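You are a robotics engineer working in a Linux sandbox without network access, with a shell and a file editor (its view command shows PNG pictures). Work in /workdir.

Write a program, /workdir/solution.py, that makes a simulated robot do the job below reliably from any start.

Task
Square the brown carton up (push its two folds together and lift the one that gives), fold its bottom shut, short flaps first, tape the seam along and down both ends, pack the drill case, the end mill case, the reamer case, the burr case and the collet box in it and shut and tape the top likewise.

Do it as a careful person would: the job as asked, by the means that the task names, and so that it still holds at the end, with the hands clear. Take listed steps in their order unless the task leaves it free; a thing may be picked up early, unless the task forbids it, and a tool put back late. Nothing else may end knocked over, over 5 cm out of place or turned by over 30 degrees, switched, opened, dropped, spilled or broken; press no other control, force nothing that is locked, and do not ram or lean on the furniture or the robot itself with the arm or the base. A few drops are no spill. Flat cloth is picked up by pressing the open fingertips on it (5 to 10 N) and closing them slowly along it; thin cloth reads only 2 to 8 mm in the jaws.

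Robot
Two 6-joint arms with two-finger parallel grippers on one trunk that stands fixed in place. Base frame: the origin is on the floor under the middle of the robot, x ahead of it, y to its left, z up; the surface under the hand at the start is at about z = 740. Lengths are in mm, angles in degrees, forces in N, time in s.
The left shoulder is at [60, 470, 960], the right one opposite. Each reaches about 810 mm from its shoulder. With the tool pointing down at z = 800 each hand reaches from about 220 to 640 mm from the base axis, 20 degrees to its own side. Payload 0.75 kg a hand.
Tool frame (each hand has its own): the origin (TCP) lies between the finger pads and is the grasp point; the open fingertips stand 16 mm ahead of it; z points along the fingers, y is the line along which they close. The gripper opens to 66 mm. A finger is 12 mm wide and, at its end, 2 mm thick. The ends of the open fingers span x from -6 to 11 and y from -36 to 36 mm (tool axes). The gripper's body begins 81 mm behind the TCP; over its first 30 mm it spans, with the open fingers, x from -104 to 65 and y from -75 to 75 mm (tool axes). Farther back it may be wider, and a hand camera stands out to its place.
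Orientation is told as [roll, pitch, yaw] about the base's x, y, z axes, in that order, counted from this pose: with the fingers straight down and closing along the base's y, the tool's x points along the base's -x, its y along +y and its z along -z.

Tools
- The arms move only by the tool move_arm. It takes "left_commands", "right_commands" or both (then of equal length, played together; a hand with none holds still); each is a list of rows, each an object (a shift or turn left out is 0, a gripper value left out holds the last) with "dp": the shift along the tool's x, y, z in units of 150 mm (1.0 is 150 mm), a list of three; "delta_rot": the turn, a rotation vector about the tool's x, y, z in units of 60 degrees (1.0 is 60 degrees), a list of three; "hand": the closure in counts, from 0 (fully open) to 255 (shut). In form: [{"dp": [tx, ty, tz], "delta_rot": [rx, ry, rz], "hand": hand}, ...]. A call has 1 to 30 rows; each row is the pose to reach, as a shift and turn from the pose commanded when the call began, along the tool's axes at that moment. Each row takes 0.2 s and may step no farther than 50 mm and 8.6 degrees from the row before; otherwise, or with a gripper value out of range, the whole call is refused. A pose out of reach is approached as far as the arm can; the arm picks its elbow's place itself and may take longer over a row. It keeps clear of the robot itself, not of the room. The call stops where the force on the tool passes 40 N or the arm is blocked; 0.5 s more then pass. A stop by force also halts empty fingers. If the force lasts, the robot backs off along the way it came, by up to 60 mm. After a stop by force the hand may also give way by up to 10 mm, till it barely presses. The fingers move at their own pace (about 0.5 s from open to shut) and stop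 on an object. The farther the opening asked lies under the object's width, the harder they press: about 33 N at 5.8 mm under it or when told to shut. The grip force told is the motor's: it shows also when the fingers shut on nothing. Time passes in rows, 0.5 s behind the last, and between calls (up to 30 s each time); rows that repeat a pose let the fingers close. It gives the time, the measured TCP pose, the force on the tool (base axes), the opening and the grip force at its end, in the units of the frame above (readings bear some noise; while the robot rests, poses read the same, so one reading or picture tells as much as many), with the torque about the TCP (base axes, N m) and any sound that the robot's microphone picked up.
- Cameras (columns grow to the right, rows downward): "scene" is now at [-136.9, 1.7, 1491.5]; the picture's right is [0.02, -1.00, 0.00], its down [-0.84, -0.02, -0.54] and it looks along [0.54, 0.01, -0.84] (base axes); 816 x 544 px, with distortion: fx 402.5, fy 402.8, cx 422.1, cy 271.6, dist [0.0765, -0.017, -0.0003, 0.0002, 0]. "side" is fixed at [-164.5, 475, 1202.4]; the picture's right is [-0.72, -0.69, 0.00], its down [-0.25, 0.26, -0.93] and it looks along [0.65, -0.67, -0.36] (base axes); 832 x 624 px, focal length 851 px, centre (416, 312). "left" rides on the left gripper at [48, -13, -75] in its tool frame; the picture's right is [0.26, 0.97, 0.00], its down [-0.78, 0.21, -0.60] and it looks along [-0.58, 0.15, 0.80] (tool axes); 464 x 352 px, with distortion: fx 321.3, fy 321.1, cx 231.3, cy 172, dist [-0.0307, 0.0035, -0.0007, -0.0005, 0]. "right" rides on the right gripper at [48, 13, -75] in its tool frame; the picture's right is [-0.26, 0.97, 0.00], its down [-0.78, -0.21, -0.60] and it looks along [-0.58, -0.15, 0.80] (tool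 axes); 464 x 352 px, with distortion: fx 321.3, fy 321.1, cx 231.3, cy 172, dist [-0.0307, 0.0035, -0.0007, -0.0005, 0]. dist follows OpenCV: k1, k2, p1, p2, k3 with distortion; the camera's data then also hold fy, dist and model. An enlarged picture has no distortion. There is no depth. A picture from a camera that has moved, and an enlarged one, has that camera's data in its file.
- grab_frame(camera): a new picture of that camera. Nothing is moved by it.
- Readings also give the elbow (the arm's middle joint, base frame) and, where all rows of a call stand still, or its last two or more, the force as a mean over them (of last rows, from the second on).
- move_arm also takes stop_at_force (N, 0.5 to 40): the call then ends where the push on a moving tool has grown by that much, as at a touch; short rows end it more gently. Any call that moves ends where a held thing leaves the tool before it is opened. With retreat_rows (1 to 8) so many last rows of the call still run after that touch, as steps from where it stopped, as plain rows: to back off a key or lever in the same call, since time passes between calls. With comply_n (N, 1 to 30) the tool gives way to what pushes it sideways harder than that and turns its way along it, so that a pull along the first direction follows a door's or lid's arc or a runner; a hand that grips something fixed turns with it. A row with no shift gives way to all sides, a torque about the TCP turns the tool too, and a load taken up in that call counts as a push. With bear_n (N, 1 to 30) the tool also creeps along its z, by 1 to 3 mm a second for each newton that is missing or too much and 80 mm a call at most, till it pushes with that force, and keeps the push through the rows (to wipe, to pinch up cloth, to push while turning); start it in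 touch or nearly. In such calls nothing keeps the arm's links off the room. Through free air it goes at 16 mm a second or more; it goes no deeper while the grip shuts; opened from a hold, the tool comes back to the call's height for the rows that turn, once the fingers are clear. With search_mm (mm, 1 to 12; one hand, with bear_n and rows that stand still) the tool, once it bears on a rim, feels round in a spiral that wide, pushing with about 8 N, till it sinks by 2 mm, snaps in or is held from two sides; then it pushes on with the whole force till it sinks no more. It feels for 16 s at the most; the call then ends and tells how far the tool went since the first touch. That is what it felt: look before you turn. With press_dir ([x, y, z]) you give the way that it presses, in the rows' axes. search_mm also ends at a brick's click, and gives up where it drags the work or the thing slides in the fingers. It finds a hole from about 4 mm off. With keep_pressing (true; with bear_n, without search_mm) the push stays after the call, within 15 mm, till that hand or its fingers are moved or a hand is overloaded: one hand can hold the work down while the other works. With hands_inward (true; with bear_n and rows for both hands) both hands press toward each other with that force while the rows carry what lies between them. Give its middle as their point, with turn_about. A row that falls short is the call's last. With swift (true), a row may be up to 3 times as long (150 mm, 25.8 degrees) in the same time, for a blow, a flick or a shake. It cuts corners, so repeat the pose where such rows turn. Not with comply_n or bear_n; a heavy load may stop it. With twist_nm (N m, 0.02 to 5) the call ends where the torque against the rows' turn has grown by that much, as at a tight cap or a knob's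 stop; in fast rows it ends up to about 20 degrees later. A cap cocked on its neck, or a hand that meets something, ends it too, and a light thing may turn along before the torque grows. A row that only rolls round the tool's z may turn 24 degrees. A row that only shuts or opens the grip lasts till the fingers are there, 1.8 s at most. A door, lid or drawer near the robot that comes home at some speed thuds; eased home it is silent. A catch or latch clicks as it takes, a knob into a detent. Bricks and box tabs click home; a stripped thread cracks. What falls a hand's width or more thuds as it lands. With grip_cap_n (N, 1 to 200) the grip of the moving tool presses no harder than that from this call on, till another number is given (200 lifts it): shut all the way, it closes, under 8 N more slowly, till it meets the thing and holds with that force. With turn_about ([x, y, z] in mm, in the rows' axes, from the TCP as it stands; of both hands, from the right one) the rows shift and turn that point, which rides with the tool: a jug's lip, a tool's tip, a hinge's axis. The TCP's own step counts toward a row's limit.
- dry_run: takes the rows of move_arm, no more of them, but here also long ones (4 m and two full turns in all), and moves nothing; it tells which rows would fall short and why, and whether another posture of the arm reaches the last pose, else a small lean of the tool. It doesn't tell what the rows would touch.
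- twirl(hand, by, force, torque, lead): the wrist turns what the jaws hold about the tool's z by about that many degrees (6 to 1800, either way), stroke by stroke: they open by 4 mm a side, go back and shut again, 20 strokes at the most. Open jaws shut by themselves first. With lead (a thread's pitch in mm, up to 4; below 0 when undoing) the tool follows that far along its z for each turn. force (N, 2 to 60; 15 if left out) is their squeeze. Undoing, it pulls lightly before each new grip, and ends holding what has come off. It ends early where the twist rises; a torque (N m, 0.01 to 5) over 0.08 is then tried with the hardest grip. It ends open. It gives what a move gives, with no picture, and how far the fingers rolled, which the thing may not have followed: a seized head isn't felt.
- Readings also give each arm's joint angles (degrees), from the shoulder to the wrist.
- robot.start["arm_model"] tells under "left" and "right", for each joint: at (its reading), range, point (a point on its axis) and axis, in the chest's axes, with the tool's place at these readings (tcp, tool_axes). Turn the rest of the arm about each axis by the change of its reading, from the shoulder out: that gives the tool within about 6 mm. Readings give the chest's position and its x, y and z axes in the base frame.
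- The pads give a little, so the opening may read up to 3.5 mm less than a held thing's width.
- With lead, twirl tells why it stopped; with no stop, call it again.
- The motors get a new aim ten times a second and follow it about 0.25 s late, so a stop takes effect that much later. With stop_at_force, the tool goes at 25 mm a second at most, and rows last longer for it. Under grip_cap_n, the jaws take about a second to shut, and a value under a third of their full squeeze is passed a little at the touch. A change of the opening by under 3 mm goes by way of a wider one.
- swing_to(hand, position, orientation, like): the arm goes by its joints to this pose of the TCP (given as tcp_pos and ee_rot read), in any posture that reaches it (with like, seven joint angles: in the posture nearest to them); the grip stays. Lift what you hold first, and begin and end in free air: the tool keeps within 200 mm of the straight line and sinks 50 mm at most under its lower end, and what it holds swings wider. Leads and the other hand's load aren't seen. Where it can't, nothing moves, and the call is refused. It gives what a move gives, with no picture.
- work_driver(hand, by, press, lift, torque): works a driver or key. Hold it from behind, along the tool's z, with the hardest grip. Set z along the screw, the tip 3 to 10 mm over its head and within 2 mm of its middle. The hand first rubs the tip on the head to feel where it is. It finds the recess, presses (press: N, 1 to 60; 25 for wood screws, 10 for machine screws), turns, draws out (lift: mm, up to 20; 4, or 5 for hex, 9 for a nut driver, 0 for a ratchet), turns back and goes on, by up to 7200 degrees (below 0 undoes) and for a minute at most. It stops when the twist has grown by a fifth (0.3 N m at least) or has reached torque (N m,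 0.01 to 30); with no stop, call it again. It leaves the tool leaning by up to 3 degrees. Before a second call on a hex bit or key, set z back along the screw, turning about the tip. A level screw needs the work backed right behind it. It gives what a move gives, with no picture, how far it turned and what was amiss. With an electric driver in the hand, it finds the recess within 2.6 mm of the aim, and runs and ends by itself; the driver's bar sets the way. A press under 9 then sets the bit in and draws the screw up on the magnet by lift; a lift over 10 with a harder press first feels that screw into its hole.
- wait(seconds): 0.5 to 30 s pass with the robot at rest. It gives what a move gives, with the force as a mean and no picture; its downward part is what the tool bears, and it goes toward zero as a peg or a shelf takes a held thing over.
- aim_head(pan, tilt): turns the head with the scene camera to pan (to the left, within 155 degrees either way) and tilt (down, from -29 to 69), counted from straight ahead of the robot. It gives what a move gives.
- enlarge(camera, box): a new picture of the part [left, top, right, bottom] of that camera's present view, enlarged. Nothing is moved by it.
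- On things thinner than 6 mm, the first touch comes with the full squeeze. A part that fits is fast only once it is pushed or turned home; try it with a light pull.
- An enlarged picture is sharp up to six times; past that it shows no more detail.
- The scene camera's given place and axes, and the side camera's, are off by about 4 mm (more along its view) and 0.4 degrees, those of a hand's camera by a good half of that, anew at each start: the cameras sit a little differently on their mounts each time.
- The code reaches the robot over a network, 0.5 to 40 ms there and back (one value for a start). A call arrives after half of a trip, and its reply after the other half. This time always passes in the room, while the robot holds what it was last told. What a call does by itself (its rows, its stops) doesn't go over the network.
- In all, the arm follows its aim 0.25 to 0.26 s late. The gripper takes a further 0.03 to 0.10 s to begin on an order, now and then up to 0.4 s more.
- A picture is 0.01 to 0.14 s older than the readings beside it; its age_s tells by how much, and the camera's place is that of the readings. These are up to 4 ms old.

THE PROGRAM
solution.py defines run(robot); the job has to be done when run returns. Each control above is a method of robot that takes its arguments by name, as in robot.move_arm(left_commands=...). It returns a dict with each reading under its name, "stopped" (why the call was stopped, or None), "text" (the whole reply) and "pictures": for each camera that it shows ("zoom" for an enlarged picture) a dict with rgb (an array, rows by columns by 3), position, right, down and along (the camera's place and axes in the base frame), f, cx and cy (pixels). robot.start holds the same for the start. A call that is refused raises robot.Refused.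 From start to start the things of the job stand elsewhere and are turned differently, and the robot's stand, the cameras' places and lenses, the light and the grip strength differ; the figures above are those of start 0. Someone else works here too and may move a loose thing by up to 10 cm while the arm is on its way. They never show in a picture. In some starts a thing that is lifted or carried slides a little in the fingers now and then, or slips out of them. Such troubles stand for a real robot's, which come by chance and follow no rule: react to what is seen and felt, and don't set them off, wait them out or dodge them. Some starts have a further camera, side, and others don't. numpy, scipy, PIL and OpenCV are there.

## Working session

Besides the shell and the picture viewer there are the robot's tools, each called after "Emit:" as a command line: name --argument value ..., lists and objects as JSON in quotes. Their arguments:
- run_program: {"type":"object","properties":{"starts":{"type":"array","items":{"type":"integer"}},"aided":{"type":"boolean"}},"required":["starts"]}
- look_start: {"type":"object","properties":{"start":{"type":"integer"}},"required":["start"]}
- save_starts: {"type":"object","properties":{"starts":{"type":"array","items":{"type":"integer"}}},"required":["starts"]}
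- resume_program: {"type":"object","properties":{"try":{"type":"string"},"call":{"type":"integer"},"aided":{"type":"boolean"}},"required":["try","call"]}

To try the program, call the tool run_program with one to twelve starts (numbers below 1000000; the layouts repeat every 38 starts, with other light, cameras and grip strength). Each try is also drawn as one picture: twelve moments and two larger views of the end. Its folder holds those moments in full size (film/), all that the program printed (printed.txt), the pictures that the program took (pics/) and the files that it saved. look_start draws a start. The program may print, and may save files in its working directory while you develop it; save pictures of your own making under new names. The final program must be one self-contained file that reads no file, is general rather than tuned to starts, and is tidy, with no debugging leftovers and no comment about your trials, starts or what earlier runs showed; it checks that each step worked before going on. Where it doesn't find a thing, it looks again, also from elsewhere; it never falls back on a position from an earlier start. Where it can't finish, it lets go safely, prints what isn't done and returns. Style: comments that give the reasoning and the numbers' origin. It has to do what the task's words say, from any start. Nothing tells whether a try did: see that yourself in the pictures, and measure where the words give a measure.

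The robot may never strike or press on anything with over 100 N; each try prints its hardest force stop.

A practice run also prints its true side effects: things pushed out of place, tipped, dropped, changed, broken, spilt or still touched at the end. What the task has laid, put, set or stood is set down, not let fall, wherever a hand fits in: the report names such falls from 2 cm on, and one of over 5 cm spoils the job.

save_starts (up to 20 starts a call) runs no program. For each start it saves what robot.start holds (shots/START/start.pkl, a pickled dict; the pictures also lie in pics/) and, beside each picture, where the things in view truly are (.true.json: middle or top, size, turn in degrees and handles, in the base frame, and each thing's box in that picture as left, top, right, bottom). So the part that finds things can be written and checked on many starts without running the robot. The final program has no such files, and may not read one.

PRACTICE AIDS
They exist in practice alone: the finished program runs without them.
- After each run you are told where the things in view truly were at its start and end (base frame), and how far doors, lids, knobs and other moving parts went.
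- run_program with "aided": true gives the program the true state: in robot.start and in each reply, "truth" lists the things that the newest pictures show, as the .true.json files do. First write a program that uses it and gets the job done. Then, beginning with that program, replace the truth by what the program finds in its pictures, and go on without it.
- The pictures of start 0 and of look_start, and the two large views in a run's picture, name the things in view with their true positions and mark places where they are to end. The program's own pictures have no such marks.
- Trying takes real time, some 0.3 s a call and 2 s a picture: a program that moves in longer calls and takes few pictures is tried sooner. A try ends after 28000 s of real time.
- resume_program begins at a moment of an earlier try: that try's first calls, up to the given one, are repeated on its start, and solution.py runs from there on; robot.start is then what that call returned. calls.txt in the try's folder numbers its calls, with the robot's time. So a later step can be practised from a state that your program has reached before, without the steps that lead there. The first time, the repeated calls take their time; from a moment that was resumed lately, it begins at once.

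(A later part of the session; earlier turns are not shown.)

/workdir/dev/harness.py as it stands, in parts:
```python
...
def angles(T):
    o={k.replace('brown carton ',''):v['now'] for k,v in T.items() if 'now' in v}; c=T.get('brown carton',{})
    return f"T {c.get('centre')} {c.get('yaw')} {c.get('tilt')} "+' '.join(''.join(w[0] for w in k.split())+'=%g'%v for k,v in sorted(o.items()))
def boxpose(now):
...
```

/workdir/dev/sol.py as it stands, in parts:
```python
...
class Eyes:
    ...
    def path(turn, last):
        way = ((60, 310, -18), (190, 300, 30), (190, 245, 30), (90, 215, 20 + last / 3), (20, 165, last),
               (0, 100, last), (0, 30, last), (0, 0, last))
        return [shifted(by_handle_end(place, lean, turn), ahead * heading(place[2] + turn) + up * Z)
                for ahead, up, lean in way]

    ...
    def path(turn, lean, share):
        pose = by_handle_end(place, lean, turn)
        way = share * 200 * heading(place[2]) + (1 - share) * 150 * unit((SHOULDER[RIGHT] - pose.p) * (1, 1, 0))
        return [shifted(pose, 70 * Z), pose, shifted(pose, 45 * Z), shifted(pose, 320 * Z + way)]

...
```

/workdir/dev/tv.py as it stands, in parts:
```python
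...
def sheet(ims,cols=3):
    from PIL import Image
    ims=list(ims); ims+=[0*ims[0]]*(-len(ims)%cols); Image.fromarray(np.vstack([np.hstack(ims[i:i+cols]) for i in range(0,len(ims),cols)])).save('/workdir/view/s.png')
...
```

```bash
cd /workdir/dev; sed -n 1,32p ../runs/098_start102/log.txt | cut -c1-180; ls ../runs/098_start102/pics | tail -8; cat crop.py hv.py; grep -n "def shows_tape" -A32 ../src/c_vision.py
```

```text
[203] [-160.   15.  282.] read [-163.    24.1] true [-168.4   -1.8   15.2] [281.9  -2.8] F [ 4.  6. -8.] w 21.7 [-2.9] 
  [204] grip [-56.5 -17.5  -5. ] 53
[206] [-145.  -55.  282.] read [-149.8  -52. ] true [-157.9    4.6  -55.4] [281.6   0.7] F [-7. -7. -2.] w 21.7 [-2.9] 
[209] [-116.  -30.  282.    7.    2.] read [-97.  -29.2] true [-118.3    2.2  -37.2] [279.5   0.8] F [-4. -0. -9.] w 22.3 [-2.9] 
[211] [-116.  -16.  282.    6.    3.] read [-96.9 -13.3] true [-118.3   -2.   -22.4] [279.3  -0.1] F [-3.  1. -8.] w 22.3 [-2.9] 
[213] [-116.  -12.  282.    6.    2.] read [-97.4  -9.9] true [-116.3   -0.2  -17.8] [279.8   0.3] F [-2.  2. -9.] w 22.3 [-2.9] 
[215] [-116.   -8.  282.    6.    2.] read [-96.9  -6. ] true [-117.5   -0.8  -14.4] [279.3   0. ] F [-1.  3. -7.] w 22.3 [-2.9] 
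[217] [-116.   -4.  282.    6.    2.] read [-97.1  -1.4] true [-117.5   -0.8   -9.4] [279.3   0. ] F [-0.  4. -8.] w 22.3 [-2.9] 
[219] [-116.    0.  282.    6.    2.] read [-96.4   4.8] true [-117.5   -1.1   -3.4] [279.3  -0. ] F [ 0.  5. -8.] w 22.3 [-2.9] 
[221] [-116.    4.  282.    6.    2.] read [-93.3  12.6] true [-114.6   -3.8    4. ] [279.7  -0.6] F [ 1.  6. -7.] w 22.3 [-2.9] 
[223] [-116.    8.  282.    6.    2.] read [-81.3  21.3] true [-91.8  -4.6  15.4] [283.7   0.1] F [ 5.  8. -9.] w 21.8 [-2.7]  rip
[225] [-80.   9. 279.   3.  -7.] read [-66.6  13.3] true [-68.1   1.1  13.2] [282.8  -0.1] F [-5. -6.  9.] w 21.8 [-2.7]  rip
[227] [-20.   9. 276.   3.  -8.] read [-5.7 13.2] true [-6.4  4.  13.2] [279.8  -0. ] F [-4. -7. 10.] w 21.8 [-2.7]  rip, rip
[233] [ 65.   13.2 208.    3.   -8. ] read [75.4  5.9] true [65.2  5.7 12.6] [207.1   0.4] F [-4.  5. -0.] w 22.1 [-2.6]  rip, rip, rip rip
[235] [ 69.    8.9 208.    3.   -8. ] read [76.5  6.1] true [66.6  4.3 12.9] [206.4   0. ] F [-5.  4.  1.] w 22.1 [-2.6]  rip
[237] [ 73.    8.9 208.    3.   -8. ] read [80.9  5.6] true [72.8  4.5 11.5] [206.6  -0.1] F [-6.  6.  0.] w 21.9 [-2.6] 
[239] [ 77.    8.9 208.    3.   -8. ] read [85.8  5. ] true [75.3  4.7 13.6] [206.   -0.1] F [-6.  7. -1.] w 21.9 [-2.6] 
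[241] [ 81.    8.9 208.    3.   -8. ] read [89.5  5.3] true [78.8  6.  13.7] [205.9   0.4] F [-7.  6. -0.] w 21.9 [-2.6] 
[243] [ 85.    8.9 208.    3.   -8. ] read [93.1  5.5] true [82.4  6.2 13.7] [205.9   0.4] F [-6.  5. -2.] w 21.9 [-2.6]  rip
[245] [ 89.    8.9 208.    3.   -8. ] read [97.3  5.1] true [87.8  4.3 12.5] [206.6  -0.1] F [-6.  6. -0.] w 21.9 [-2.6] 
[247] [ 93.    8.9 208.    3.   -8. ] read [102.7   5.1] true [92.7  5.3 12.7] [206.5   0.4] F [-6.  6. -1.] w 21.9 [-2.6] 
[249] [ 97.    8.9 208.    3.   -8. ] read [108.3   5.1] true [99.   3.2 12.7] [206.5  -0.5] F [-6.  6. -0.] w 21.9 [-2.6] 
[251] [101.    8.9 208.    3.   -8. ] read [118.4  -8.6] true [115.8   7.8 -10.2] [212.2   0.8] F [-7.  7. -4.] w 21.9 [-2.6] 
[253] [101.    4.9 208.    3.   -8. ] read [119.9 -12.8] true [115.5   8.1 -13.2] [211.7   0.7] F [ 1. -1. -2.] w 21.9 [-2.6] 
[255] [119.9 -12.1 208.   -7.    0. ] read [107.7  -0.6] true [113.9  -2.9 -14.2] [212.9  -0. ] F [-3.  7. -5.] w 22.6 [-2.6]  rip
[257] [107.7 -12.1 208.   -7.    0. ] read [105.5  -7.2] true [113.   -0.6 -24.1] [213.4   0.1] F [16. -8. -5.] w 23.2 [-2.6]  rip
[259] [105.5 -44.1 208.   -7.   -2. ] read [103.5 -34.1] true [114.3   0.5 -52.3] [214.9  -0.1] F [ 8.  1. -0.] w 23.5 [-2.9]  rip
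[261] [148.5 -29.1 250. ] read [141.1 -29.3] true [157.9   1.  -32.6] [255.7   0.4] F [ 5. -9. -2.] w 23.0 [-2.9] 
  [262] NOTE heard: snap None
[263] [150.  60. 255.] read [142.6  62.3] true [158.1   1.2  59.3] [261.   0.] F [-1.  5. -8.] w 23.0 [-3.]  snap
  [263] strip whole True
[265] [-130.   40.  280.] read [-134.    44.4] true [-136.4    6.1   41.9] [281.1   0.3] F [  7.   9. -10.] w 22.0 [-2.9] 
321_zoom.json
321_zoom.png
322_zoom.json
322_zoom.png
325_zoom.json
325_zoom.png
327_zoom.json
327_zoom.png
"""crop.py RUN n1 n2 ...: pictures round the far edge (negative: from the end)"""
from t33 import *
P=runpics(sys.argv[1]+'*'); ims=[]; want=[int(a) for a in sys.argv[2:]]
for i,(n,pic,now,q) in enumerate(P):
    if n in want or i-len(P) in want:
        from harness import boxpose
        b=boxpose(now); mid=(b[0]+48*Z) if b else vec(385,-100,912)
        v=View(pic); c=v.pixels(mid+85*heading(140))[0]; s=v.scale(mid)*100
        M=np.float32([[160/s,0,160-160/s*c[0]],[0,160/s,160-160/s*c[1]]]); im=cv2.warpAffine(pic['rgb'],M,(320,320),flags=cv2.INTER_CUBIC); cv2.putText(im,str(n),(5,20),0,.6,(255,0,255),2); ims.append(im)
sheet(ims,min(4,len(ims)))
"""hv.py RUN...: the tape checks' pictures"""
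from tv import *
ims=[]
for d in sorted(sum((glob.glob(f'/workdir/runs/{a}*') for a in sys.argv[1:]),[])):
    from PIL import Image
    F=sorted(glob.glob(d+'/pics/*_zoom.json'),key=lambda f:int(f.split('/')[-1].split('_')[0])); J=[json.load(open(f)) for f in F]
    pos=[np.array(j['position']) for j in J]
    idx=[i for i,p in enumerate(pos) if p[0]>300 and p[2]<1150 and -400<p[1]<-150 and abs(np.array(J[i]['along'])@heading(138)-.0)>0 and np.array(J[i]['along'])@heading(130)>.4]
    idx=[i for i in idx if np.linalg.norm(pos[i][:2]-vec(520,-240))<90][-2:]
    for i in idx:
        for k in (i-1,i):
            im=np.array(Image.open(F[k][:-4]+'png').convert('RGB')); im=cv2.resize(im,(360,260),interpolation=cv2.INTER_AREA); cv2.putText(im,d.split('start')[-1]+':'+F[k].split('/')[-1][:4],(4,18),0,.6,(255,0,255),2); ims.append(im)
sheet(ims,4)
458:def shows_tape(view, carton, end):
459-    """Whether tape shows on the seam and down the left end (1) or the right one (-1). Its tint is
460-    stronger than the card's beside it by 0.4, or else, in the end's shade, it is a fifth lighter.
461-    Bare card differs by 0.04 at most."""
462-    def looks(point, way):
463-        patch = np.array([point + 11 * i * carton.across + 3 * j * way for i in (-1, 1) for j in (-1, 1)])
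464-        return vec(*(np.divide(*view.total(values, patch)) for values in (view.strength, np.log(view.level))))
465-
466-    spots = [(carton.rim + along * carton.along + 2 * Z, carton.along) for along in range(-90, 91, 10) if end > 0]
467-    spots += [(carton.rim + end * (LONG / 2 + 4) * carton.along - down * Z, Z) for down in (12, 22, 32)]
468-    return all(max((looks(point, way) - looks(point + side * carton.across, way)).max() for side in (-50, 50)) > 0.09
469-               for point, way in spots)
470-
471-
472-def find_tips(view, pose, empty):
473-    """The pixels where the ends of the open fingers are seen, by their side in the tool's y.
474-    Each makes a dark wedge, once the opening in its frame is filled, with lighter all round.
475-    What was as dark in the view `empty`, taken with the arms at rest, is no finger."""
476-    sides, scale = (-34, 34), view.scale(pose.p)
477-    ends = view.pixels([tip_of(pose, side) for side in sides])
478-    near, pattern = np.zeros(view.shape, np.uint8), np.zeros(view.shape, np.float32)
479-    for side, end in zip(sides, ends):
480-        cv2.circle(near, np.int32(end).tolist(), int(26 * scale), 1, -1)
481-        finger = finger_points(66)
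482-        finger = finger[finger[:, 1] * side > 0]
483-        inner = finger * (1, 0, 1) + (side - np.sign(side)) * Y
484-        pattern += view.outline(pose.p + np.vstack([finger, inner]) @ pose.R.T)
485-    pattern = np.float32(near * (1.5 * np.minimum(pattern, 1) - 0.5))
486-    murky = cv2.dilate(view.taken_over(empty, np.uint8((empty.level < 0.65) & (empty.strength < 0.4))),
487-                       disc(4 * scale))
488-    dark = np.uint8((view.level < 0.55) & (view.strength < 0.3) & (murky == 0))
489-    dark = cv2.morphologyEx(dark, cv2.MORPH_OPEN, disc(1.2 * scale))
490-    reach = int(35 * scale)                 # the fingers have been seen up to 25 mm off
```

```bash
cd /workdir/dev; python3 hv.py 098 091; grep -n "^GUN\|^ROLLER\|^BEFORE_END" -A3 ../src/*.py | head -60; sed -n 309,412p ../src/g_job.py
```

```text
../src/c_vision.py:197:GUN_HEIGHT = TABLE + 29
../src/c_vision.py:198:GUN_PARTS = [(block((-91, -17.5, 0), (122, 20, 34)), ('blue',)),
../src/c_vision.py-199-             (drum((41.5, 7, 0), 55, 50), ('orange', 'blue')),
../src/c_vision.py-200-             (drum((41.5, 7, 25), 37, 1), ('blue',))]
../src/c_vision.py:201:GUN_PLATE = np.array([(-35, -33, -27), (-35, 23, -27), (64, 24, -27), (140, -46, -27), (134, -55, -27)])
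../src/c_vision.py-202-
../src/c_vision.py-203-
../src/c_vision.py-204-# A gun that has fallen may be rolled about its length. For each roll, the pitch at which it comes
--
../src/c_vision.py:206:GUN_LIES = {0: (0, 29), 180: (-4, 27), 90: (-7, 46), -90: (-21, 47)}
../src/c_vision.py-207-
../src/c_vision.py-208-
../src/c_vision.py-209-def gun_frame(place):
--
../src/e_paths.py:139:ROLLER, GUN_WEIGHT = vec(141.5, -50.5, 0), 5.4
../src/e_paths.py:140:GUN_SHAPE = [((-91, -17.5, 0), (122, 20, 34)), ((69, 0, -2), (168, 125, 54))]
../src/e_paths.py:141:GUN_POINTS = np.vstack([lattice(*block(*part)[[0, -1]].T) for part in GUN_SHAPE])
../src/e_paths.py-142-
../src/e_paths.py-143-
../src/e_paths.py-144-def gun_grip(lean):
--
../src/e_paths.py:182:BEFORE_END = -160, 15, 282                  # where a strip is begun, for `gunning`
../src/e_paths.py-183-
../src/e_paths.py-184-
../src/e_paths.py-185-def gunning(carton, grip, along, height, tilt, push=(0, 0)):
        motion.rest(*HANDS)
        self.lying = vec(*(vec(*place[:2], 0) - 80 * way)[:2], place[2], 3)
        if abs(self.look_at_lying()[3]) > 25:
            raise Trouble('the carton has not stayed square')

    def stand_up(self):
        """Turn the carton onto its top flaps, so that its bottom is uppermost."""
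        motion, high = self.motion, vec(*FOLDING[:2], TABLE + 165)

        def route(lying):
            middle, yaw = lying_middle(lying), lying[2] + 180
            way = [standing_up(middle + 120 * Z, yaw, 0, gap=70), standing_up(middle, yaw, 0, gap=25),
                   standing_up(middle, yaw, 0), standing_up(middle, yaw, 0, 10)]
            way += [standing_up(middle + k * (high - middle), yaw, roll, 10)
                    for k, roll in ((0.3, 5), (0.6, 15), (1, 45))]
            return way + [standing_up(high, yaw + k * wrap(FOLDING.yaw - yaw), 45 + 45 * k, 10)
                          for k in (0.25, 0.5, 0.75, 1)]

        way = route(self.approach(self.look_at_lying, lambda lying: by_hand(route(lying)), {LEFT: 60, RIGHT: 0}))
        motion.both(way[1])
        motion.settle(*HANDS)
        motion.both(*way[2:4], step=8)
        motion.both(*way[4:], step=12, turn=4)
        middle = FOLDING.rim - 50 * Z
        motion.both(*(standing_up(middle, FOLDING.yaw, 90, *how) for how in ((10, 0), (0, 3), (0, 20))), step=8)
        left, right = standing_up(middle + 168 * Z, FOLDING.yaw, 90, gap=45)
        motion.both((tip_at(tip_of(left), rot(FOLDING.across, -35) @ left.R), right))
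        motion.rest(*HANDS)
        self.carton = FOLDING
        self.look()

    def fold_short_flaps(self):
        """Bend the short flaps in, press them down inside, and pinch each till it stands 19 degrees
        from its wall or meets the cases. The crease springs back by 57 degrees from there, and a
        short flap that stays over 5 degrees up would jam the long ones with its edges."""
        motion = self.motion
        carton = self.approach(self.look, lambda carton: by_hand(short_flaps(carton)), {LEFT: 56, RIGHT: 56})
        way = short_flaps(carton)
        motion.both(way[1], step=15)
        motion.settle(*HANDS)
        motion.both(*way[2:], step=8)
        for _ in range(2):
            depths = {hand: carton.height - 3 - tip_of(motion.pose(hand))[2] for hand in HANDS}
            if min(depths.values()) < 15:
                raise Trouble('a short flap did not go down inside')
            motion.pinch({hand: 3.5 + depth * sin(19) / cos(19) for hand, depth in depths.items()}, 15)
        motion.call('wait', seconds=1)
        motion.pinch({LEFT: 56, RIGHT: 56}, 200)
        motion.both(*([short_flap(carton, hand, *how) for hand in HANDS] for how in ((40, 0), (25, 55), (-25, 85))),
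                    step=15)
        motion.rest(*HANDS)
        if min(self.look(flaps=(90, 90) + carton.flaps[2:]).flaps[:2]) < 70:
            raise Trouble('a short flap has not stayed down')

    def fold_long_flaps(self):
        """Bend both long flaps in at once; the left hand then keeps them down alone."""
        motion = self.motion

        def first(carton):
            return min(0, min(carton.flaps[2:]) - 25) if min(carton.flaps[2:]) < -20 else 0

        def route(carton):
            near = long_flaps(carton, first(carton), gap=20, beyond=40)
            return ([[shifted(pose, 50 * Z) for pose in near], near,
                     long_flaps(carton, first(carton), gap=20 if first(carton) == 0 else 0)]
                    + [long_flaps(carton, angle) for angle in (0, 45, 90)] + [long_flaps(carton, 90, roll=0)])

        carton = self.carton = self.approach(self.look, lambda carton: by_hand(route(carton)), {LEFT: 60, RIGHT: 0})
        motion.both(*route(carton)[1:3])
        motion.settle(*HANDS)
        pushes = motion.bend(partial(long_flaps, carton), np.arange(90, first(carton), -10)[::-1], vec(4, 4))
        motion.move(LEFT, *(long_flaps(carton, 90, pushes + 3, roll=roll)[0] for roll in (-40, -20, 0)), turn=4)
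        if tip_of(motion.pose(LEFT))[2] > carton.height + 14:
            raise Trouble('the long flaps did not go down')
        motion.lift(RIGHT, 80 * Z + 40 * carton.across)
        motion.rest(RIGHT)
        self.look(flaps=(90,) * 4)

    # The tape gun

    def round_gun(self):
        """What the gun has to keep clear of."""
        cases = [case_box(name, place) for name, place in self.layout.cases.items()]
        return [PLATE] + cases + self.layout.table.behind() + carton_boxes(self.carton)

    def take_handle(self, pose):
        motion = self.motion
        motion.move(RIGHT, shifted(pose, 40 * Z))
        motion.settle(RIGHT)
        motion.move(RIGHT, pose, step=10)
        motion.grip({RIGHT: 0}, grip_cap_n=200)
        if not 17 < motion.opening(RIGHT) < 28:
            raise Trouble(f'the gun\'s handle is not squarely in the jaws ({motion.opening(RIGHT)} mm)')

    def leave_handle(self):
        motion = self.motion
        motion.grip({RIGHT: 50})
        self.grip = None
        motion.lift(RIGHT, 30 * Z - 50 * motion.goal(RIGHT).R[:, 2])
        motion.rest(RIGHT)

    def lay_gun_back(self, up):
        """Lift the gun along a path by its handle's end, and lay it on its plate in its place."""
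        motion, arm, down = self.motion, self.motion.arms[RIGHT], laying_gun(self.gun)
```

View /workdir/view/s.png

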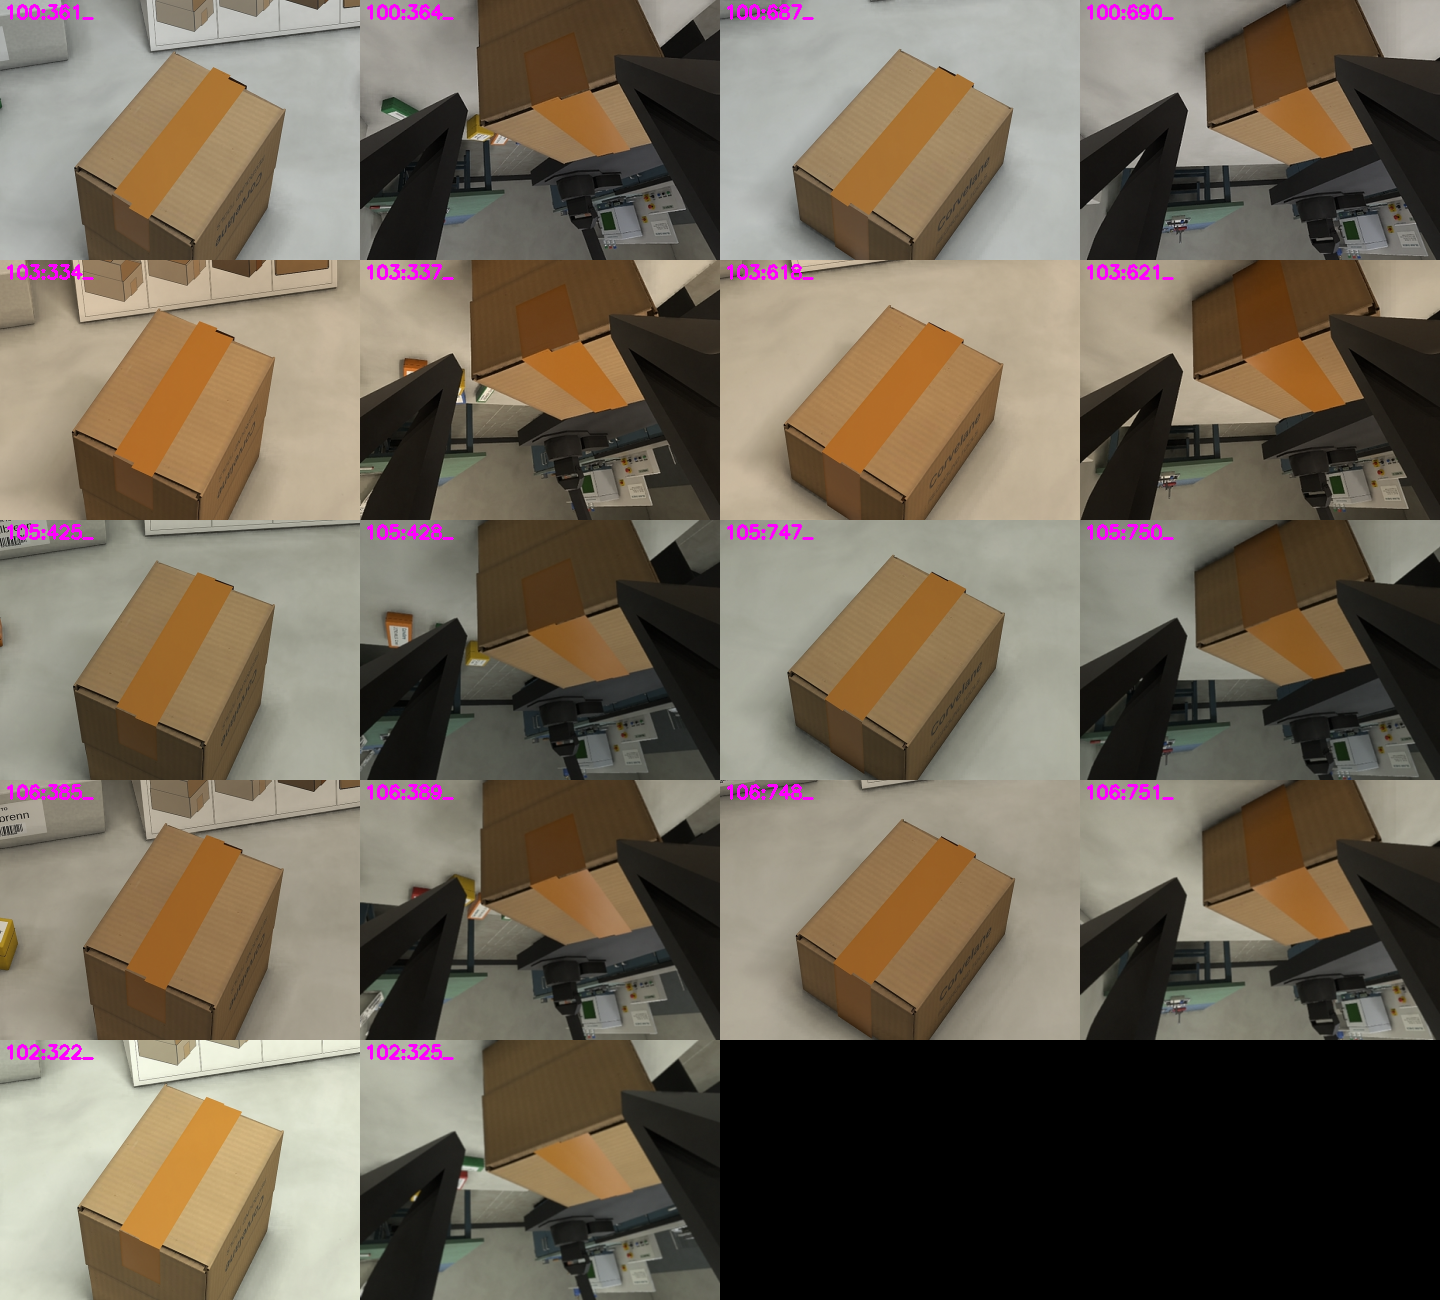

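```bash
cd /workdir/runs; ls 091_start106; cat 091_start106/printed.txt; head -c 600 091_start106/calls.txt; echo; grep -n -i "stop\|heard" 091_start106/calls.txt | tail -20 | cut -c1-200; cat 091_start105/printed.txt; grep -n -i "stop" 091_start105/calls.txt | cut -c1-250; sed -n 160,200p ../dev/harness.py
```

```text
calls.txt
film
film.png
pics
printed.txt
solution.py
Trying to fold and tape its top: the roller did not get over the first edge.
The carton is packed and sealed.
1 3.7 s move_arm
2 4.9 s aim_head
3 4.9 s grab_frame
4 5.1 s enlarge
5 7.7 s move_arm
6 8.5 s swing_to
7 9.3 s swing_to
8 16.1 s move_arm
9 20.4 s move_arm
10 20.6 s enlarge
11 20.9 s enlarge
12 28.1 s move_arm
13 34.3 s move_arm
14 40.9 s move_arm
15 41.6 s move_arm
16 41.7 s enlarge
17 42.0 s enlarge
18 49.2 s move_arm
19 55.2 s move_arm
20 60.4 s move_arm
21 60.5 s enlarge
22 60.8 s enlarge
23 66.7 s move_arm
24 68.6 s swing_to
25 73.8 s move_arm
26 79.8 s move_arm
27 81.5 s move_arm
28 81.6 s enlarge
29 81.9 s enlarge
30 89.2 s move_arm
31 95.8 s move_arm
32 98.5 s move_arm
33 98.7 s enlar
Trying to fold and tape its bottom: the roller did not drop over the far edge.
Trying to fold and tape its top: stopped in row 3 (left hand): the force on the tool passed its limit at 41 N (the readings are from after the stop) (hand on the other arm); the commanded pose is now the measured one.
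The carton is packed and sealed.
        setattr(Job,name,f)
    return hook

def before(name,tag):
    """save a checkpoint when Job.name is entered"""
    def hook(spy,job):
        g=getattr(Job,name)
        def f(self,*a):
            r=job.motion.robot; job.motion.robot=None; pickle.dump((spy.n,job,spy.truth),open(f'{tag}.pkl','wb')); job.motion.robot=r; print(f'[{spy.n}] saved {tag}')
            return g(self,*a)
        setattr(Job,name,f)
    return hook
def within_ck(path,fn,hook=None):
    @logged
    def run(spy):
        spy.n,job,spy.truth=pickle.load(open(glob.glob('/workdir/runs/'+path)[0],'rb')); job.motion.robot=spy
        if hook: hook(spy,job)
        notes(spy,job,0)
        try: fn(job)
        except Trouble: traceback.print_exc(file=sys.stdout)
        except Enough: pass
        report(spy,job,'END')
    return run
```

```bash
cd /workdir/runs; awk '{printf "%s:%s:%s ", $1,$2,substr($4,1,2)}' 091_start106/calls.txt | tr ' ' '\n' | tail -260 | head -150 | tr '\n' ' '; echo; ls 091_start106/pics | grep zoom.png | tail -32 | tr '\n' ' '; echo;  ls 091_start105/pics | grep zoom.png | tail -32 | tr '\n' ' '; cat ../dev/tv.py | head -40
```

```text
434:1025.9:mo 435:1028.7:mo 436:1028.8:en 437:1034.6:mo 438:1037.2:mo 439:1038.0:mo 440:1039.6:mo 441:1040.7:mo 442:1043.3:mo 443:1046.9:mo 444:1047.0:en 445:1047.2:en 446:1050.0:en 447:1050.2:en 448:1056.1:mo 449:1057.6:mo 450:1057.7:en 451:1059.2:mo 452:1059.9:mo 453:1062.3:mo 454:1063.5:mo 455:1064.6:mo 456:1067.4:mo 457:1067.5:en 458:1073.3:mo 459:1075.9:mo 460:1076.8:mo 461:1078.3:mo 462:1079.5:mo 463:1082.0:mo 464:1085.4:mo 465:1085.5:en 466:1085.7:en 467:1088.6:en 468:1088.8:en 469:1097.0:mo 470:1098.5:mo 471:1098.5:en 472:1100.5:mo 473:1101.2:mo 474:1103.8:mo 475:1105.0:mo 476:1106.1:mo 477:1108.9:mo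 478:1109.0:en 479:1115.8:mo 480:1118.4:mo 481:1119.1:mo 482:1120.7:mo 483:1121.9:mo 484:1124.4:mo 485:1128.0:mo 486:1128.2:en 487:1128.4:en 488:1133.7:en 489:1136.2:en 490:1140.8:mo 491:1142.7:sw 492:1149.5:mo 493:1151.8:mo 494:1151.9:en 495:1156.3:mo 496:1157.1:mo 497:1164.0:mo 498:1165.0:mo 499:1165.8:mo 500:1168.4:mo 501:1170.1:mo 502:1174.8:mo 503:1174.9:en 504:1177.7:en 505:1183.5:mo 506:1185.4:sw 507:1192.1:mo 508:1192.9:mo 509:1193.0:en 510:1197.7:mo 511:1198.4:mo 512:1205.4:mo 513:1210.8:mo 514:1213.1:mo 515:1214.1:mo 516:1215.6:wa 517:1217.2:mo 518:1220.0:mo 519:1223.9:mo 520:1224.0:en 521:1226.5:en 522:1235.9:mo 523:1237.5:mo 524:1237.6:en 525:1241.3:mo 526:1242.1:mo 527:1243.4:mo 528:1244.4:mo 529:1245.7:mo 530:1246.7:mo 531:1247.6:mo 532:1248.6:mo 533:1249.5:mo 534:1250.6:mo 535:1251.6:mo 536:1252.5:mo 537:1253.7:mo 538:1254.7:mo 539:1255.5:mo 540:1256.4:mo 541:1257.4:mo 542:1258.3:mo 543:1259.4:mo 544:1260.4:mo 545:1261.4:mo 546:1262.5:mo 547:1263.5:mo 548:1264.5:mo 549:1265.4:mo 550:1269.0:mo 551:1270.4:mo 552:1275.0:mo 553:1275.1:en 554:1277.3:en 555:1285.5:mo 556:1286.9:mo 557:1287.0:en 558:1289.6:mo 559:1290.4:mo 560:1291.8:mo 561:1292.9:mo 562:1294.5:mo 563:1295.6:mo 564:1303.0:mo 565:1304.7:mo 566:1305.5:mo 567:1305.6:en 568:1307.6:mo 569:1308.5:mo 570:1312.2:mo 571:1313.8:mo 572:1314.6:mo 573:1315.3:mo 574:1316.1:mo 575:1316.8:mo 576:1317.6:mo 577:1318.3:mo 578:1319.1:mo 579:1319.9:mo 580:1324.5:mo 581:1331.1:mo 582:1332.0:mo 583:1338.7:mo 
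523_zoom.png 530_zoom.png 539_zoom.png 540_zoom.png 541_zoom.png 542_zoom.png 547_zoom.png 557_zoom.png 558_zoom.png 563_zoom.png 574_zoom.png 575_zoom.png 579_zoom.png 608_zoom.png 609_zoom.png 612_zoom.png 623_zoom.png 655_zoom.png 656_zoom.png 657_zoom.png 660_zoom.png 668_zoom.png 669_zoom.png 672_zoom.png 688_zoom.png 689_zoom.png 692_zoom.png 702_zoom.png 746_zoom.png 747_zoom.png 748_zoom.png 751_zoom.png 
556_zoom.png 557_zoom.png 558_zoom.png 561_zoom.png 568_zoom.png 577_zoom.png 578_zoom.png 579_zoom.png 580_zoom.png 585_zoom.png 594_zoom.png 595_zoom.png 601_zoom.png 602_zoom.png 613_zoom.png 614_zoom.png 617_zoom.png 648_zoom.png 649_zoom.png 650_zoom.png 656_zoom.png 668_zoom.png 669_zoom.png 672_zoom.png 687_zoom.png 688_zoom.png 690_zoom.png 700_zoom.png 745_zoom.png 746_zoom.png 747_zoom.png 750_zoom.png import sys; sys.path.insert(0,'/workdir/dev')
from sol import *
import pickle,glob,json,time
np.set_printoptions(precision=1,suppress=True,linewidth=200)
def things(t): return {x['name']:x for x in (t['things'] if isinstance(t,dict) else t)} if t else {}
def undist(pic):
    K=np.array([[pic['f'],0,pic['cx']],[0,pic.get('fy',pic['f']),pic['cy']],[0,0,1]]); K2=np.array([[pic['f']*2,0,pic['cx']*2-400],[0,pic['f']*2,pic['cy']*2-300],[0,0,1]])
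    mx,my=cv2.initUndistortRectifyMap(K,np.array(pic['dist']),None,K2,(900,600),cv2.CV_32FC1)
    o=dict(pic); o['rgb']=cv2.remap(pic['rgb'],mx,my,cv2.INTER_CUBIC); o['f']=K2[0,0]; o['cx']=K2[0,2]; o['cy']=K2[1,2]; return o
def alltruth(s):
    T={}
    for f in glob.glob(f'/workdir/shots/{s%38}/pics/*.true.json'): T.update(things(json.load(open(f))))
    return T
def flattruth(T):
    if 'brown carton' not in T: return np.full(3,np.nan)
    c=T['brown carton']; return vec(*(vec(*c['centre'])+75*heading(c['yaw']))[:2],c['yaw'])
if __name__=='__main__':
  for s in (5,15,16):
    o=pickle.load(open('runs/044_start%d/survey.pkl'%s,'rb')); T=alltruth(s); [T.update(things(x[2])) for x in o]; w=View(o[2][1]).white
    for tag,pic,_,_ in o[1:4]:
        v=View(pic,w); t0=time.time(); out=[]
        for n in CASES:
            p=find_case(v,n)
            if p is not None: out.append((n[:4],np.r_[p[:2]-T[n]['centre'][:2],wrap(p[2]-T[n]['yaw'],90)]))
        p=find_flat(v); out.append(('flat',None if p is None else p-flattruth(T)))
        p=find_gun(v); g=T.get('blue tape gun'); out.append(('gun',None if p is None or g is None else p-vec(*g['centre'][:2],g['yaw'])))
        print(s,tag,'%.1fs'%(time.time()-t0),' '.join(f'{a}{b}' for a,b in out))
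def draw(pic,v,groups,crop=None,size=(540,400)):
    im=pic['rgb'].copy(); k=1
    if crop is not None:
        c=v.pixels(crop[0])[0]; w=crop[1]*v.scale(crop[0]); k=size[0]/w; M=np.float32([[k,0,size[0]/2-k*c[0]],[0,k,size[1]/2-k*c[1]]]); im=cv2.warpAffine(im,M,size,flags=cv2.INTER_CUBIC)
    else: k=size[0]/im.shape[1]; M=np.float32([[k,0,0],[0,k,0]]); im=cv2.warpAffine(im,M,size,flags=cv2.INTER_AREA)
    for P in groups: cv2.polylines(im,[cv2.convexHull(np.int32((v.pixels(P)@M[:,:2].T+M[:,2])*16))],True,(255,0,255),1,cv2.LINE_AA,4)
    return im
def sheet(ims,cols=3):
    from PIL import Image
    ims=list(ims); ims+=[0*ims[0]]*(-len(ims)%cols); Image.fromarray(np.vstack([np.hstack(ims[i:i+cols]) for i in range(0,len(ims),cols)])).save('/workdir/view/s.png')
def runpics(d):
    from PIL import Image
    d=glob.glob(f'/workdir/runs/{d}')[0]; o=[]
```

```bash
cd /workdir/dev; sed -n 576,600p ../runs/091_start106/calls.txt | tr '\n' ';'; cat > ../solution.py <<'EOF'
import sys; sys.path.insert(0,'/workdir/dev')
from harness import *
@logged
def run(spy):
    print(spy.start['text'][:1500])
    spy.enlarge(camera='scene',box=[330,130,630,330])
    print(angles(spy.now), spy.now.get('blue tape gun'), boxpose(spy.now))
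    spy.grab_frame(camera='right'); spy.grab_frame(camera='left')
EOF
```

```text
576 1317.6 s move_arm;577 1318.3 s move_arm;578 1319.1 s move_arm;579 1319.9 s move_arm;580 1324.5 s move_arm;581 1331.1 s move_arm;582 1332.0 s move_arm;583 1338.7 s move_arm;584 1339.6 s move_arm;585 1342.6 s move_arm;586 1345.2 s move_arm;587 1350.0 s move_arm;588 1354.0 s move_arm;589 1361.8 s move_arm;590 1363.0 s move_arm;591 1364.1 s move_arm;592 1364.9 s move_arm;593 1366.7 s move_arm;594 1368.0 s move_arm;595 1370.0 s move_arm;596 1371.2 s move_arm;597 1376.0 s move_arm;598 1376.1 s enlarge;599 1380.6 s enlarge;600 1383.5 s enlarge;
```

Emit:
resume_program --try "091_start106" --call 580 --aided true

```text
start 106: the program ran to its end; ended at 1323 s after 3 calls; force stops 0; side effects: pk carton back top is still touched; pk gun is still touched; pk carton front top is still touched; picture: runs/099_start106/film.png
truly, at the start (base frame, mm): brown carton middle [346.0, -267.0, 742.0], turned 1.0 degrees; drill case middle [545.0, 26.0, 751.0], turned 30.0 degrees; brown carton inside top [346.0, -309.0, 818.0], turned 1.0 degrees; end mill case middle [364.0, 46.0, 752.0], turned 153.0 degrees; reamer case middle [518.0, -73.0, 753.0], turned -15.0 degrees; burr case middle [362.0, 187.0, 750.0], turned 131.0 degrees; collet box middle [491.0, 140.0, 764.0], turned -107.0 degrees; brown carton back bottom flap middle [497.0, -352.0, 751.0], turned to 0.0 degrees (shut 90.0, open 0.0); brown carton front bottom flap middle [347.0, -354.0, 742.0], turned to 0.0 degrees (shut 90.0, open 0.0); brown carton left bottom flap middle [322.0, -350.0, 748.0], turned to 0.0 degrees (shut 90.0, open 0.0); brown carton right bottom flap middle [522.0, -347.0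, 744.0], turned to -0.0 degrees (shut 90.0, open 0.0); brown carton back wall middle [496.0, -265.0, 751.0], turned to 178.0 degrees (shut 90.0, open 0.0); brown carton left wall middle [321.0, -268.0, 748.0], turned to 2.0 degrees (shut 90.0, open 0.0); blue tape gun middle [463.0, -575.0, 769.0], turned -1.0 degrees; brown carton left top flap middle [319.0, -185.0, 748.0], turned to 0.0 degrees (shut 90.0, open 0.0); brown carton back top flap middle [494.0, -179.0, 751.0], turned to 0.0 degrees (shut 90.0, open 0.0)
truly, at the end (base frame, mm): brown carton middle [462.0, -37.0, 790.0], turned -52.0 degrees; drill case middle [441.0, -126.0, 758.0], turned 34.0 degrees; brown carton inside top [401.0, -85.0, 748.0], turned -52.0 degrees; end mill case middle [368.0, -40.0, 759.0], turned -141.0 degrees; reamer case middle [405.0, -82.0, 756.0], turned 39.0 degrees; burr case middle [381.0, -104.0, 779.0], turned -140.0 degrees; collet box middle [435.0, -55.0, 793.0], turned 36.0 degrees; brown carton left top flap middle [364.0, -36.0, 834.0], turned to 90.2 degrees (shut 90.0, open 0.0); brown carton back top flap middle [373.0, -112.0, 838.0], turned to 90.4 degrees (shut 90.0, open 0.0); blue tape gun middle [502.0, -217.0, 986.0], turned 142.0 degrees; brown carton back wall middle [343.0, -136.0, 790.0], turned to 91.9 degrees (shut 90.0, open 0.0); brown carton left wall middle [340.0, -6.0, 790.0], turned to 88.1 degrees (shut 90.0, open 0.0); brown carton front top flap middle [434.0, -59.0, 852.0], turned to 69.0 degrees (shut 90.0, open 0.0); brown carton left bottom flap middle [364.0, -36.0, 745.0], turned to 89.7 degrees (shut 90.0, open 0.0); brown carton back bottom flap middle [373.0, -112.0, 742.0], turned to 90.0 degrees (shut 90.0, open 0.0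); brown carton right top flap middle [441.0, -137.0, 834.0], turned to 90.0 degrees (shut 90.0, open 0.0)
truly, parts that move: brown carton back bottom flap turns from 90 (shut) to 0 (open) degrees: 0 at the start, -1.5 to 90.4 on the way, 90 at the end; brown carton front bottom flap turns from 90 (shut) to 0 (open) degrees: 0 at the start, -0.1 to 90.4 on the way, 90 at the end; brown carton left bottom flap turns from 90 (shut) to 0 (open) degrees: 0 at the start, 0 to 159.1 on the way, 89.7 at the end; brown carton right bottom flap turns from 90 (shut) to 0 (open) degrees: -0 at the start, -0 to 161.4 on the way, 89.7 at the end; brown carton back wall turns from 90 (shut) to 0 (open) degrees: 178 at the start, 82.3 to 178 on the way, 91.9 at the end; brown carton left wall turns from 90 (shut) to 0 (open) degrees: 2 at the start, 2 to 97.7 on the way, 88.1 at the end; brown carton left top flap turns from 90 (shut) to 0 (open) degrees: 0 at the start, 0 to 145.1 on the way, 90.2 at the end; brown carton back top flap turns from 90 (shut) to 0 (open) degrees: 0 at the start, -124 to 90.4 on the way, 90.4 at the end
```

```bash
cd /workdir/dev; cat ../runs/099_start106/log.txt | cut -c1-300; ls ../runs/099_start106/pics | tail -6; python3 - <<'EOF'
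from tv import *
from PIL import Image
F=sorted(glob.glob('../runs/099_start106/pics/*.png'))[-3:]+['../runs/091_start106/pics/%d_zoom.png'%n for n in (612,623,655)]
sheet([cv2.resize(np.array(Image.open(f).convert('RGB')),(560,400)) for f in F])
EOF
```

```text
clock: 1322.9
left_tcp_pos: [327.7, -75.6, 856.9]
left_ee_rot: [-1.7, -42.2, -69.3]
left_ft_force: [-3.7, -0.3, 15.7]
left_torque: [0.32, -0.52, 0.09]
left_gripper_width: 59.6
left_gripper_force: 0.0
left_joint angles: [61.6, 35.8, 0.0, 87.2, 24.7, 16.7, -29.5]
left_elbow: [166.4, 273.0, 1168.5]
right_tcp_pos: [498.7, -204.0, 1044.5]
right_ee_rot: [8.6, -34.3, 31.3]
right_ft_force: [6.7, -2.0, 4.2]
right_torque: [-0.35, -0.1, -0.1]
right_gripper_width: 21.8
right_gripper_force: 26.6
right_joint angles: [27.0, 9.0, 0.0, 88.5, 14.6, 49.8, -13.3]
right_elbow: [154.1, -421.0, 1245.5]
right joints allow a turn about the tool's z of: [180.0, -160.0]
chest position: [-0.1, -0.1, 960.0]
chest axes: [[1.0, 0.0, 0.0003], [0.0, 1.0, 0.0001], [-0.0003, -0.0001, 1.0]]
head pan, tilt: [-8.0, 50.0]
T [462.0, -37.0, 790.0] -52.0 90 bbf=90 btf=90.4 bw=91.9 ftf=69 lbf=89.7 ltf=90.2 lw=88.1 rtf=90 {'name': 'blue tape gun', 'centre': [502.0, -217.0, 986.0], 'size': [307.0, 125.0, 58.0], 'yaw': 142.0, 'tilt': 88, 'foot_top_z': [826.0, 1146.0], 'handles': [[500.0, -210.0, 1081.0]]} (array([402.5, -86
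       [-0.8, -0. , -0.6],
       [-0. ,  1. ,  0. ]]), 88.1)
639_zoom.json
639_zoom.png
640_right.json
640_right.png
641_left.json
641_left.png
```

View /workdir/view/s.png

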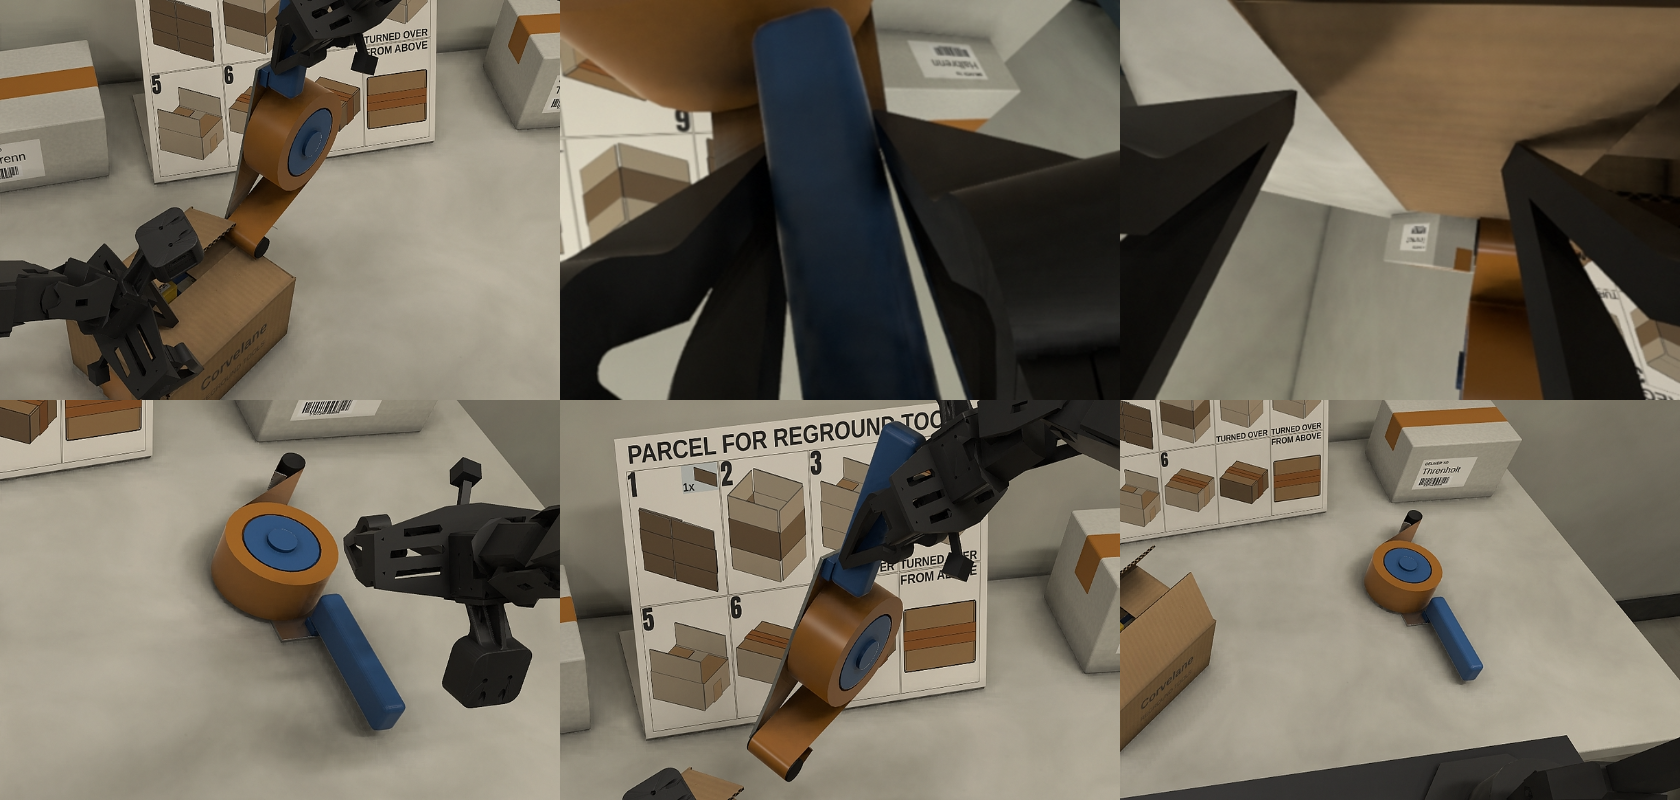

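```bash
cd /workdir/dev; python3 - <<'EOF'
from tv import *
from PIL import Image
F=['../runs/091_start106/pics/%d_zoom.png'%n for n in (575,579,608,657,660,688)]
sheet([cv2.resize(np.array(Image.open(f).convert('RGB')),(600,420)) for f in F])
EOF
grep -n "def long_flaps" -B3 -A26 ../src/e_paths.py; grep -n "^FOLDING\|^PACKING" ../src/*.py
```

```text
102-NEAR, FAR = 2, 3
103-
104-
105:def long_flaps(carton, angle, pushes=(0, 0), gap=0, beyond=0, roll=None):
106-    """The right fingertips on the near long flap and one open left finger on the far one. Once
107-    these are flat, the left hand rolls to 0, which puts a finger on each. Under flaps that are
108-    spread the hands come in flatter and more from the side."""
109-    spread = [-70, 0]
110-    radius = np.interp(angle, [30, 90], [58, 50]) + beyond
111-    (far, out_far), (near, out_near) = (on_flap(carton, side, angle, radius, gap) for side in (FAR, NEAR))
112-    way = -heading(carton.yaw - np.interp(angle, spread, [60, 25]))
113-    left = leaning(way, 43, np.interp(angle, [0, 90], [-100, -60]) if roll is None else roll)
114-    way = heading(carton.yaw - np.interp(angle, spread + [90], [52, 65, 90]))
115-    right = leaning(way, np.interp(angle, spread + [90], [54, 37, 30]), 85)
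116-    # The fingertips pass each other by 30 mm, so they push along their line lest the carton turn.
117-    slant = 30 * cos(angle) / ((near - far) @ carton.across) * carton.along
118-    return (tip_at(far + 25 * carton.along, left, -pushes[0] * (out_far + slant), side=31),
119-            tip_at(near - 5 * carton.along, right, -pushes[1] * (out_near - slant)))
120-
121-
122-def spreading(carton, angle, pushes=(0, 0), gap=0, beyond=0):
123-    """The shut left fingers inside the far long flap and the open right ones inside the near
124-    one, which they bend outward by `angle`. Their taper keeps them off a flap that is upright."""
125-    poses = []
126-    for side, push, taper in zip((FAR, NEAR), pushes, (13, 22)):
127-        inside = 2 + gap + np.interp(angle, [0, 30, 90], [taper, 9, 2])
128-        point, normal = on_flap(carton, side, -angle, 57 + beyond, -inside)
129-        if side == FAR:
130-            R = leaning(-carton.along, 25, -90)
131-        else:
../src/e_paths.py:11:FOLDING = Carton(382, -105, 138, 0, ON_FLAPS, (0, 0, 0, 0))
../src/e_paths.py:12:PACKING = Carton(352, 0, 92, 0, UPRIGHT, (0, 0, -70, -70))
```

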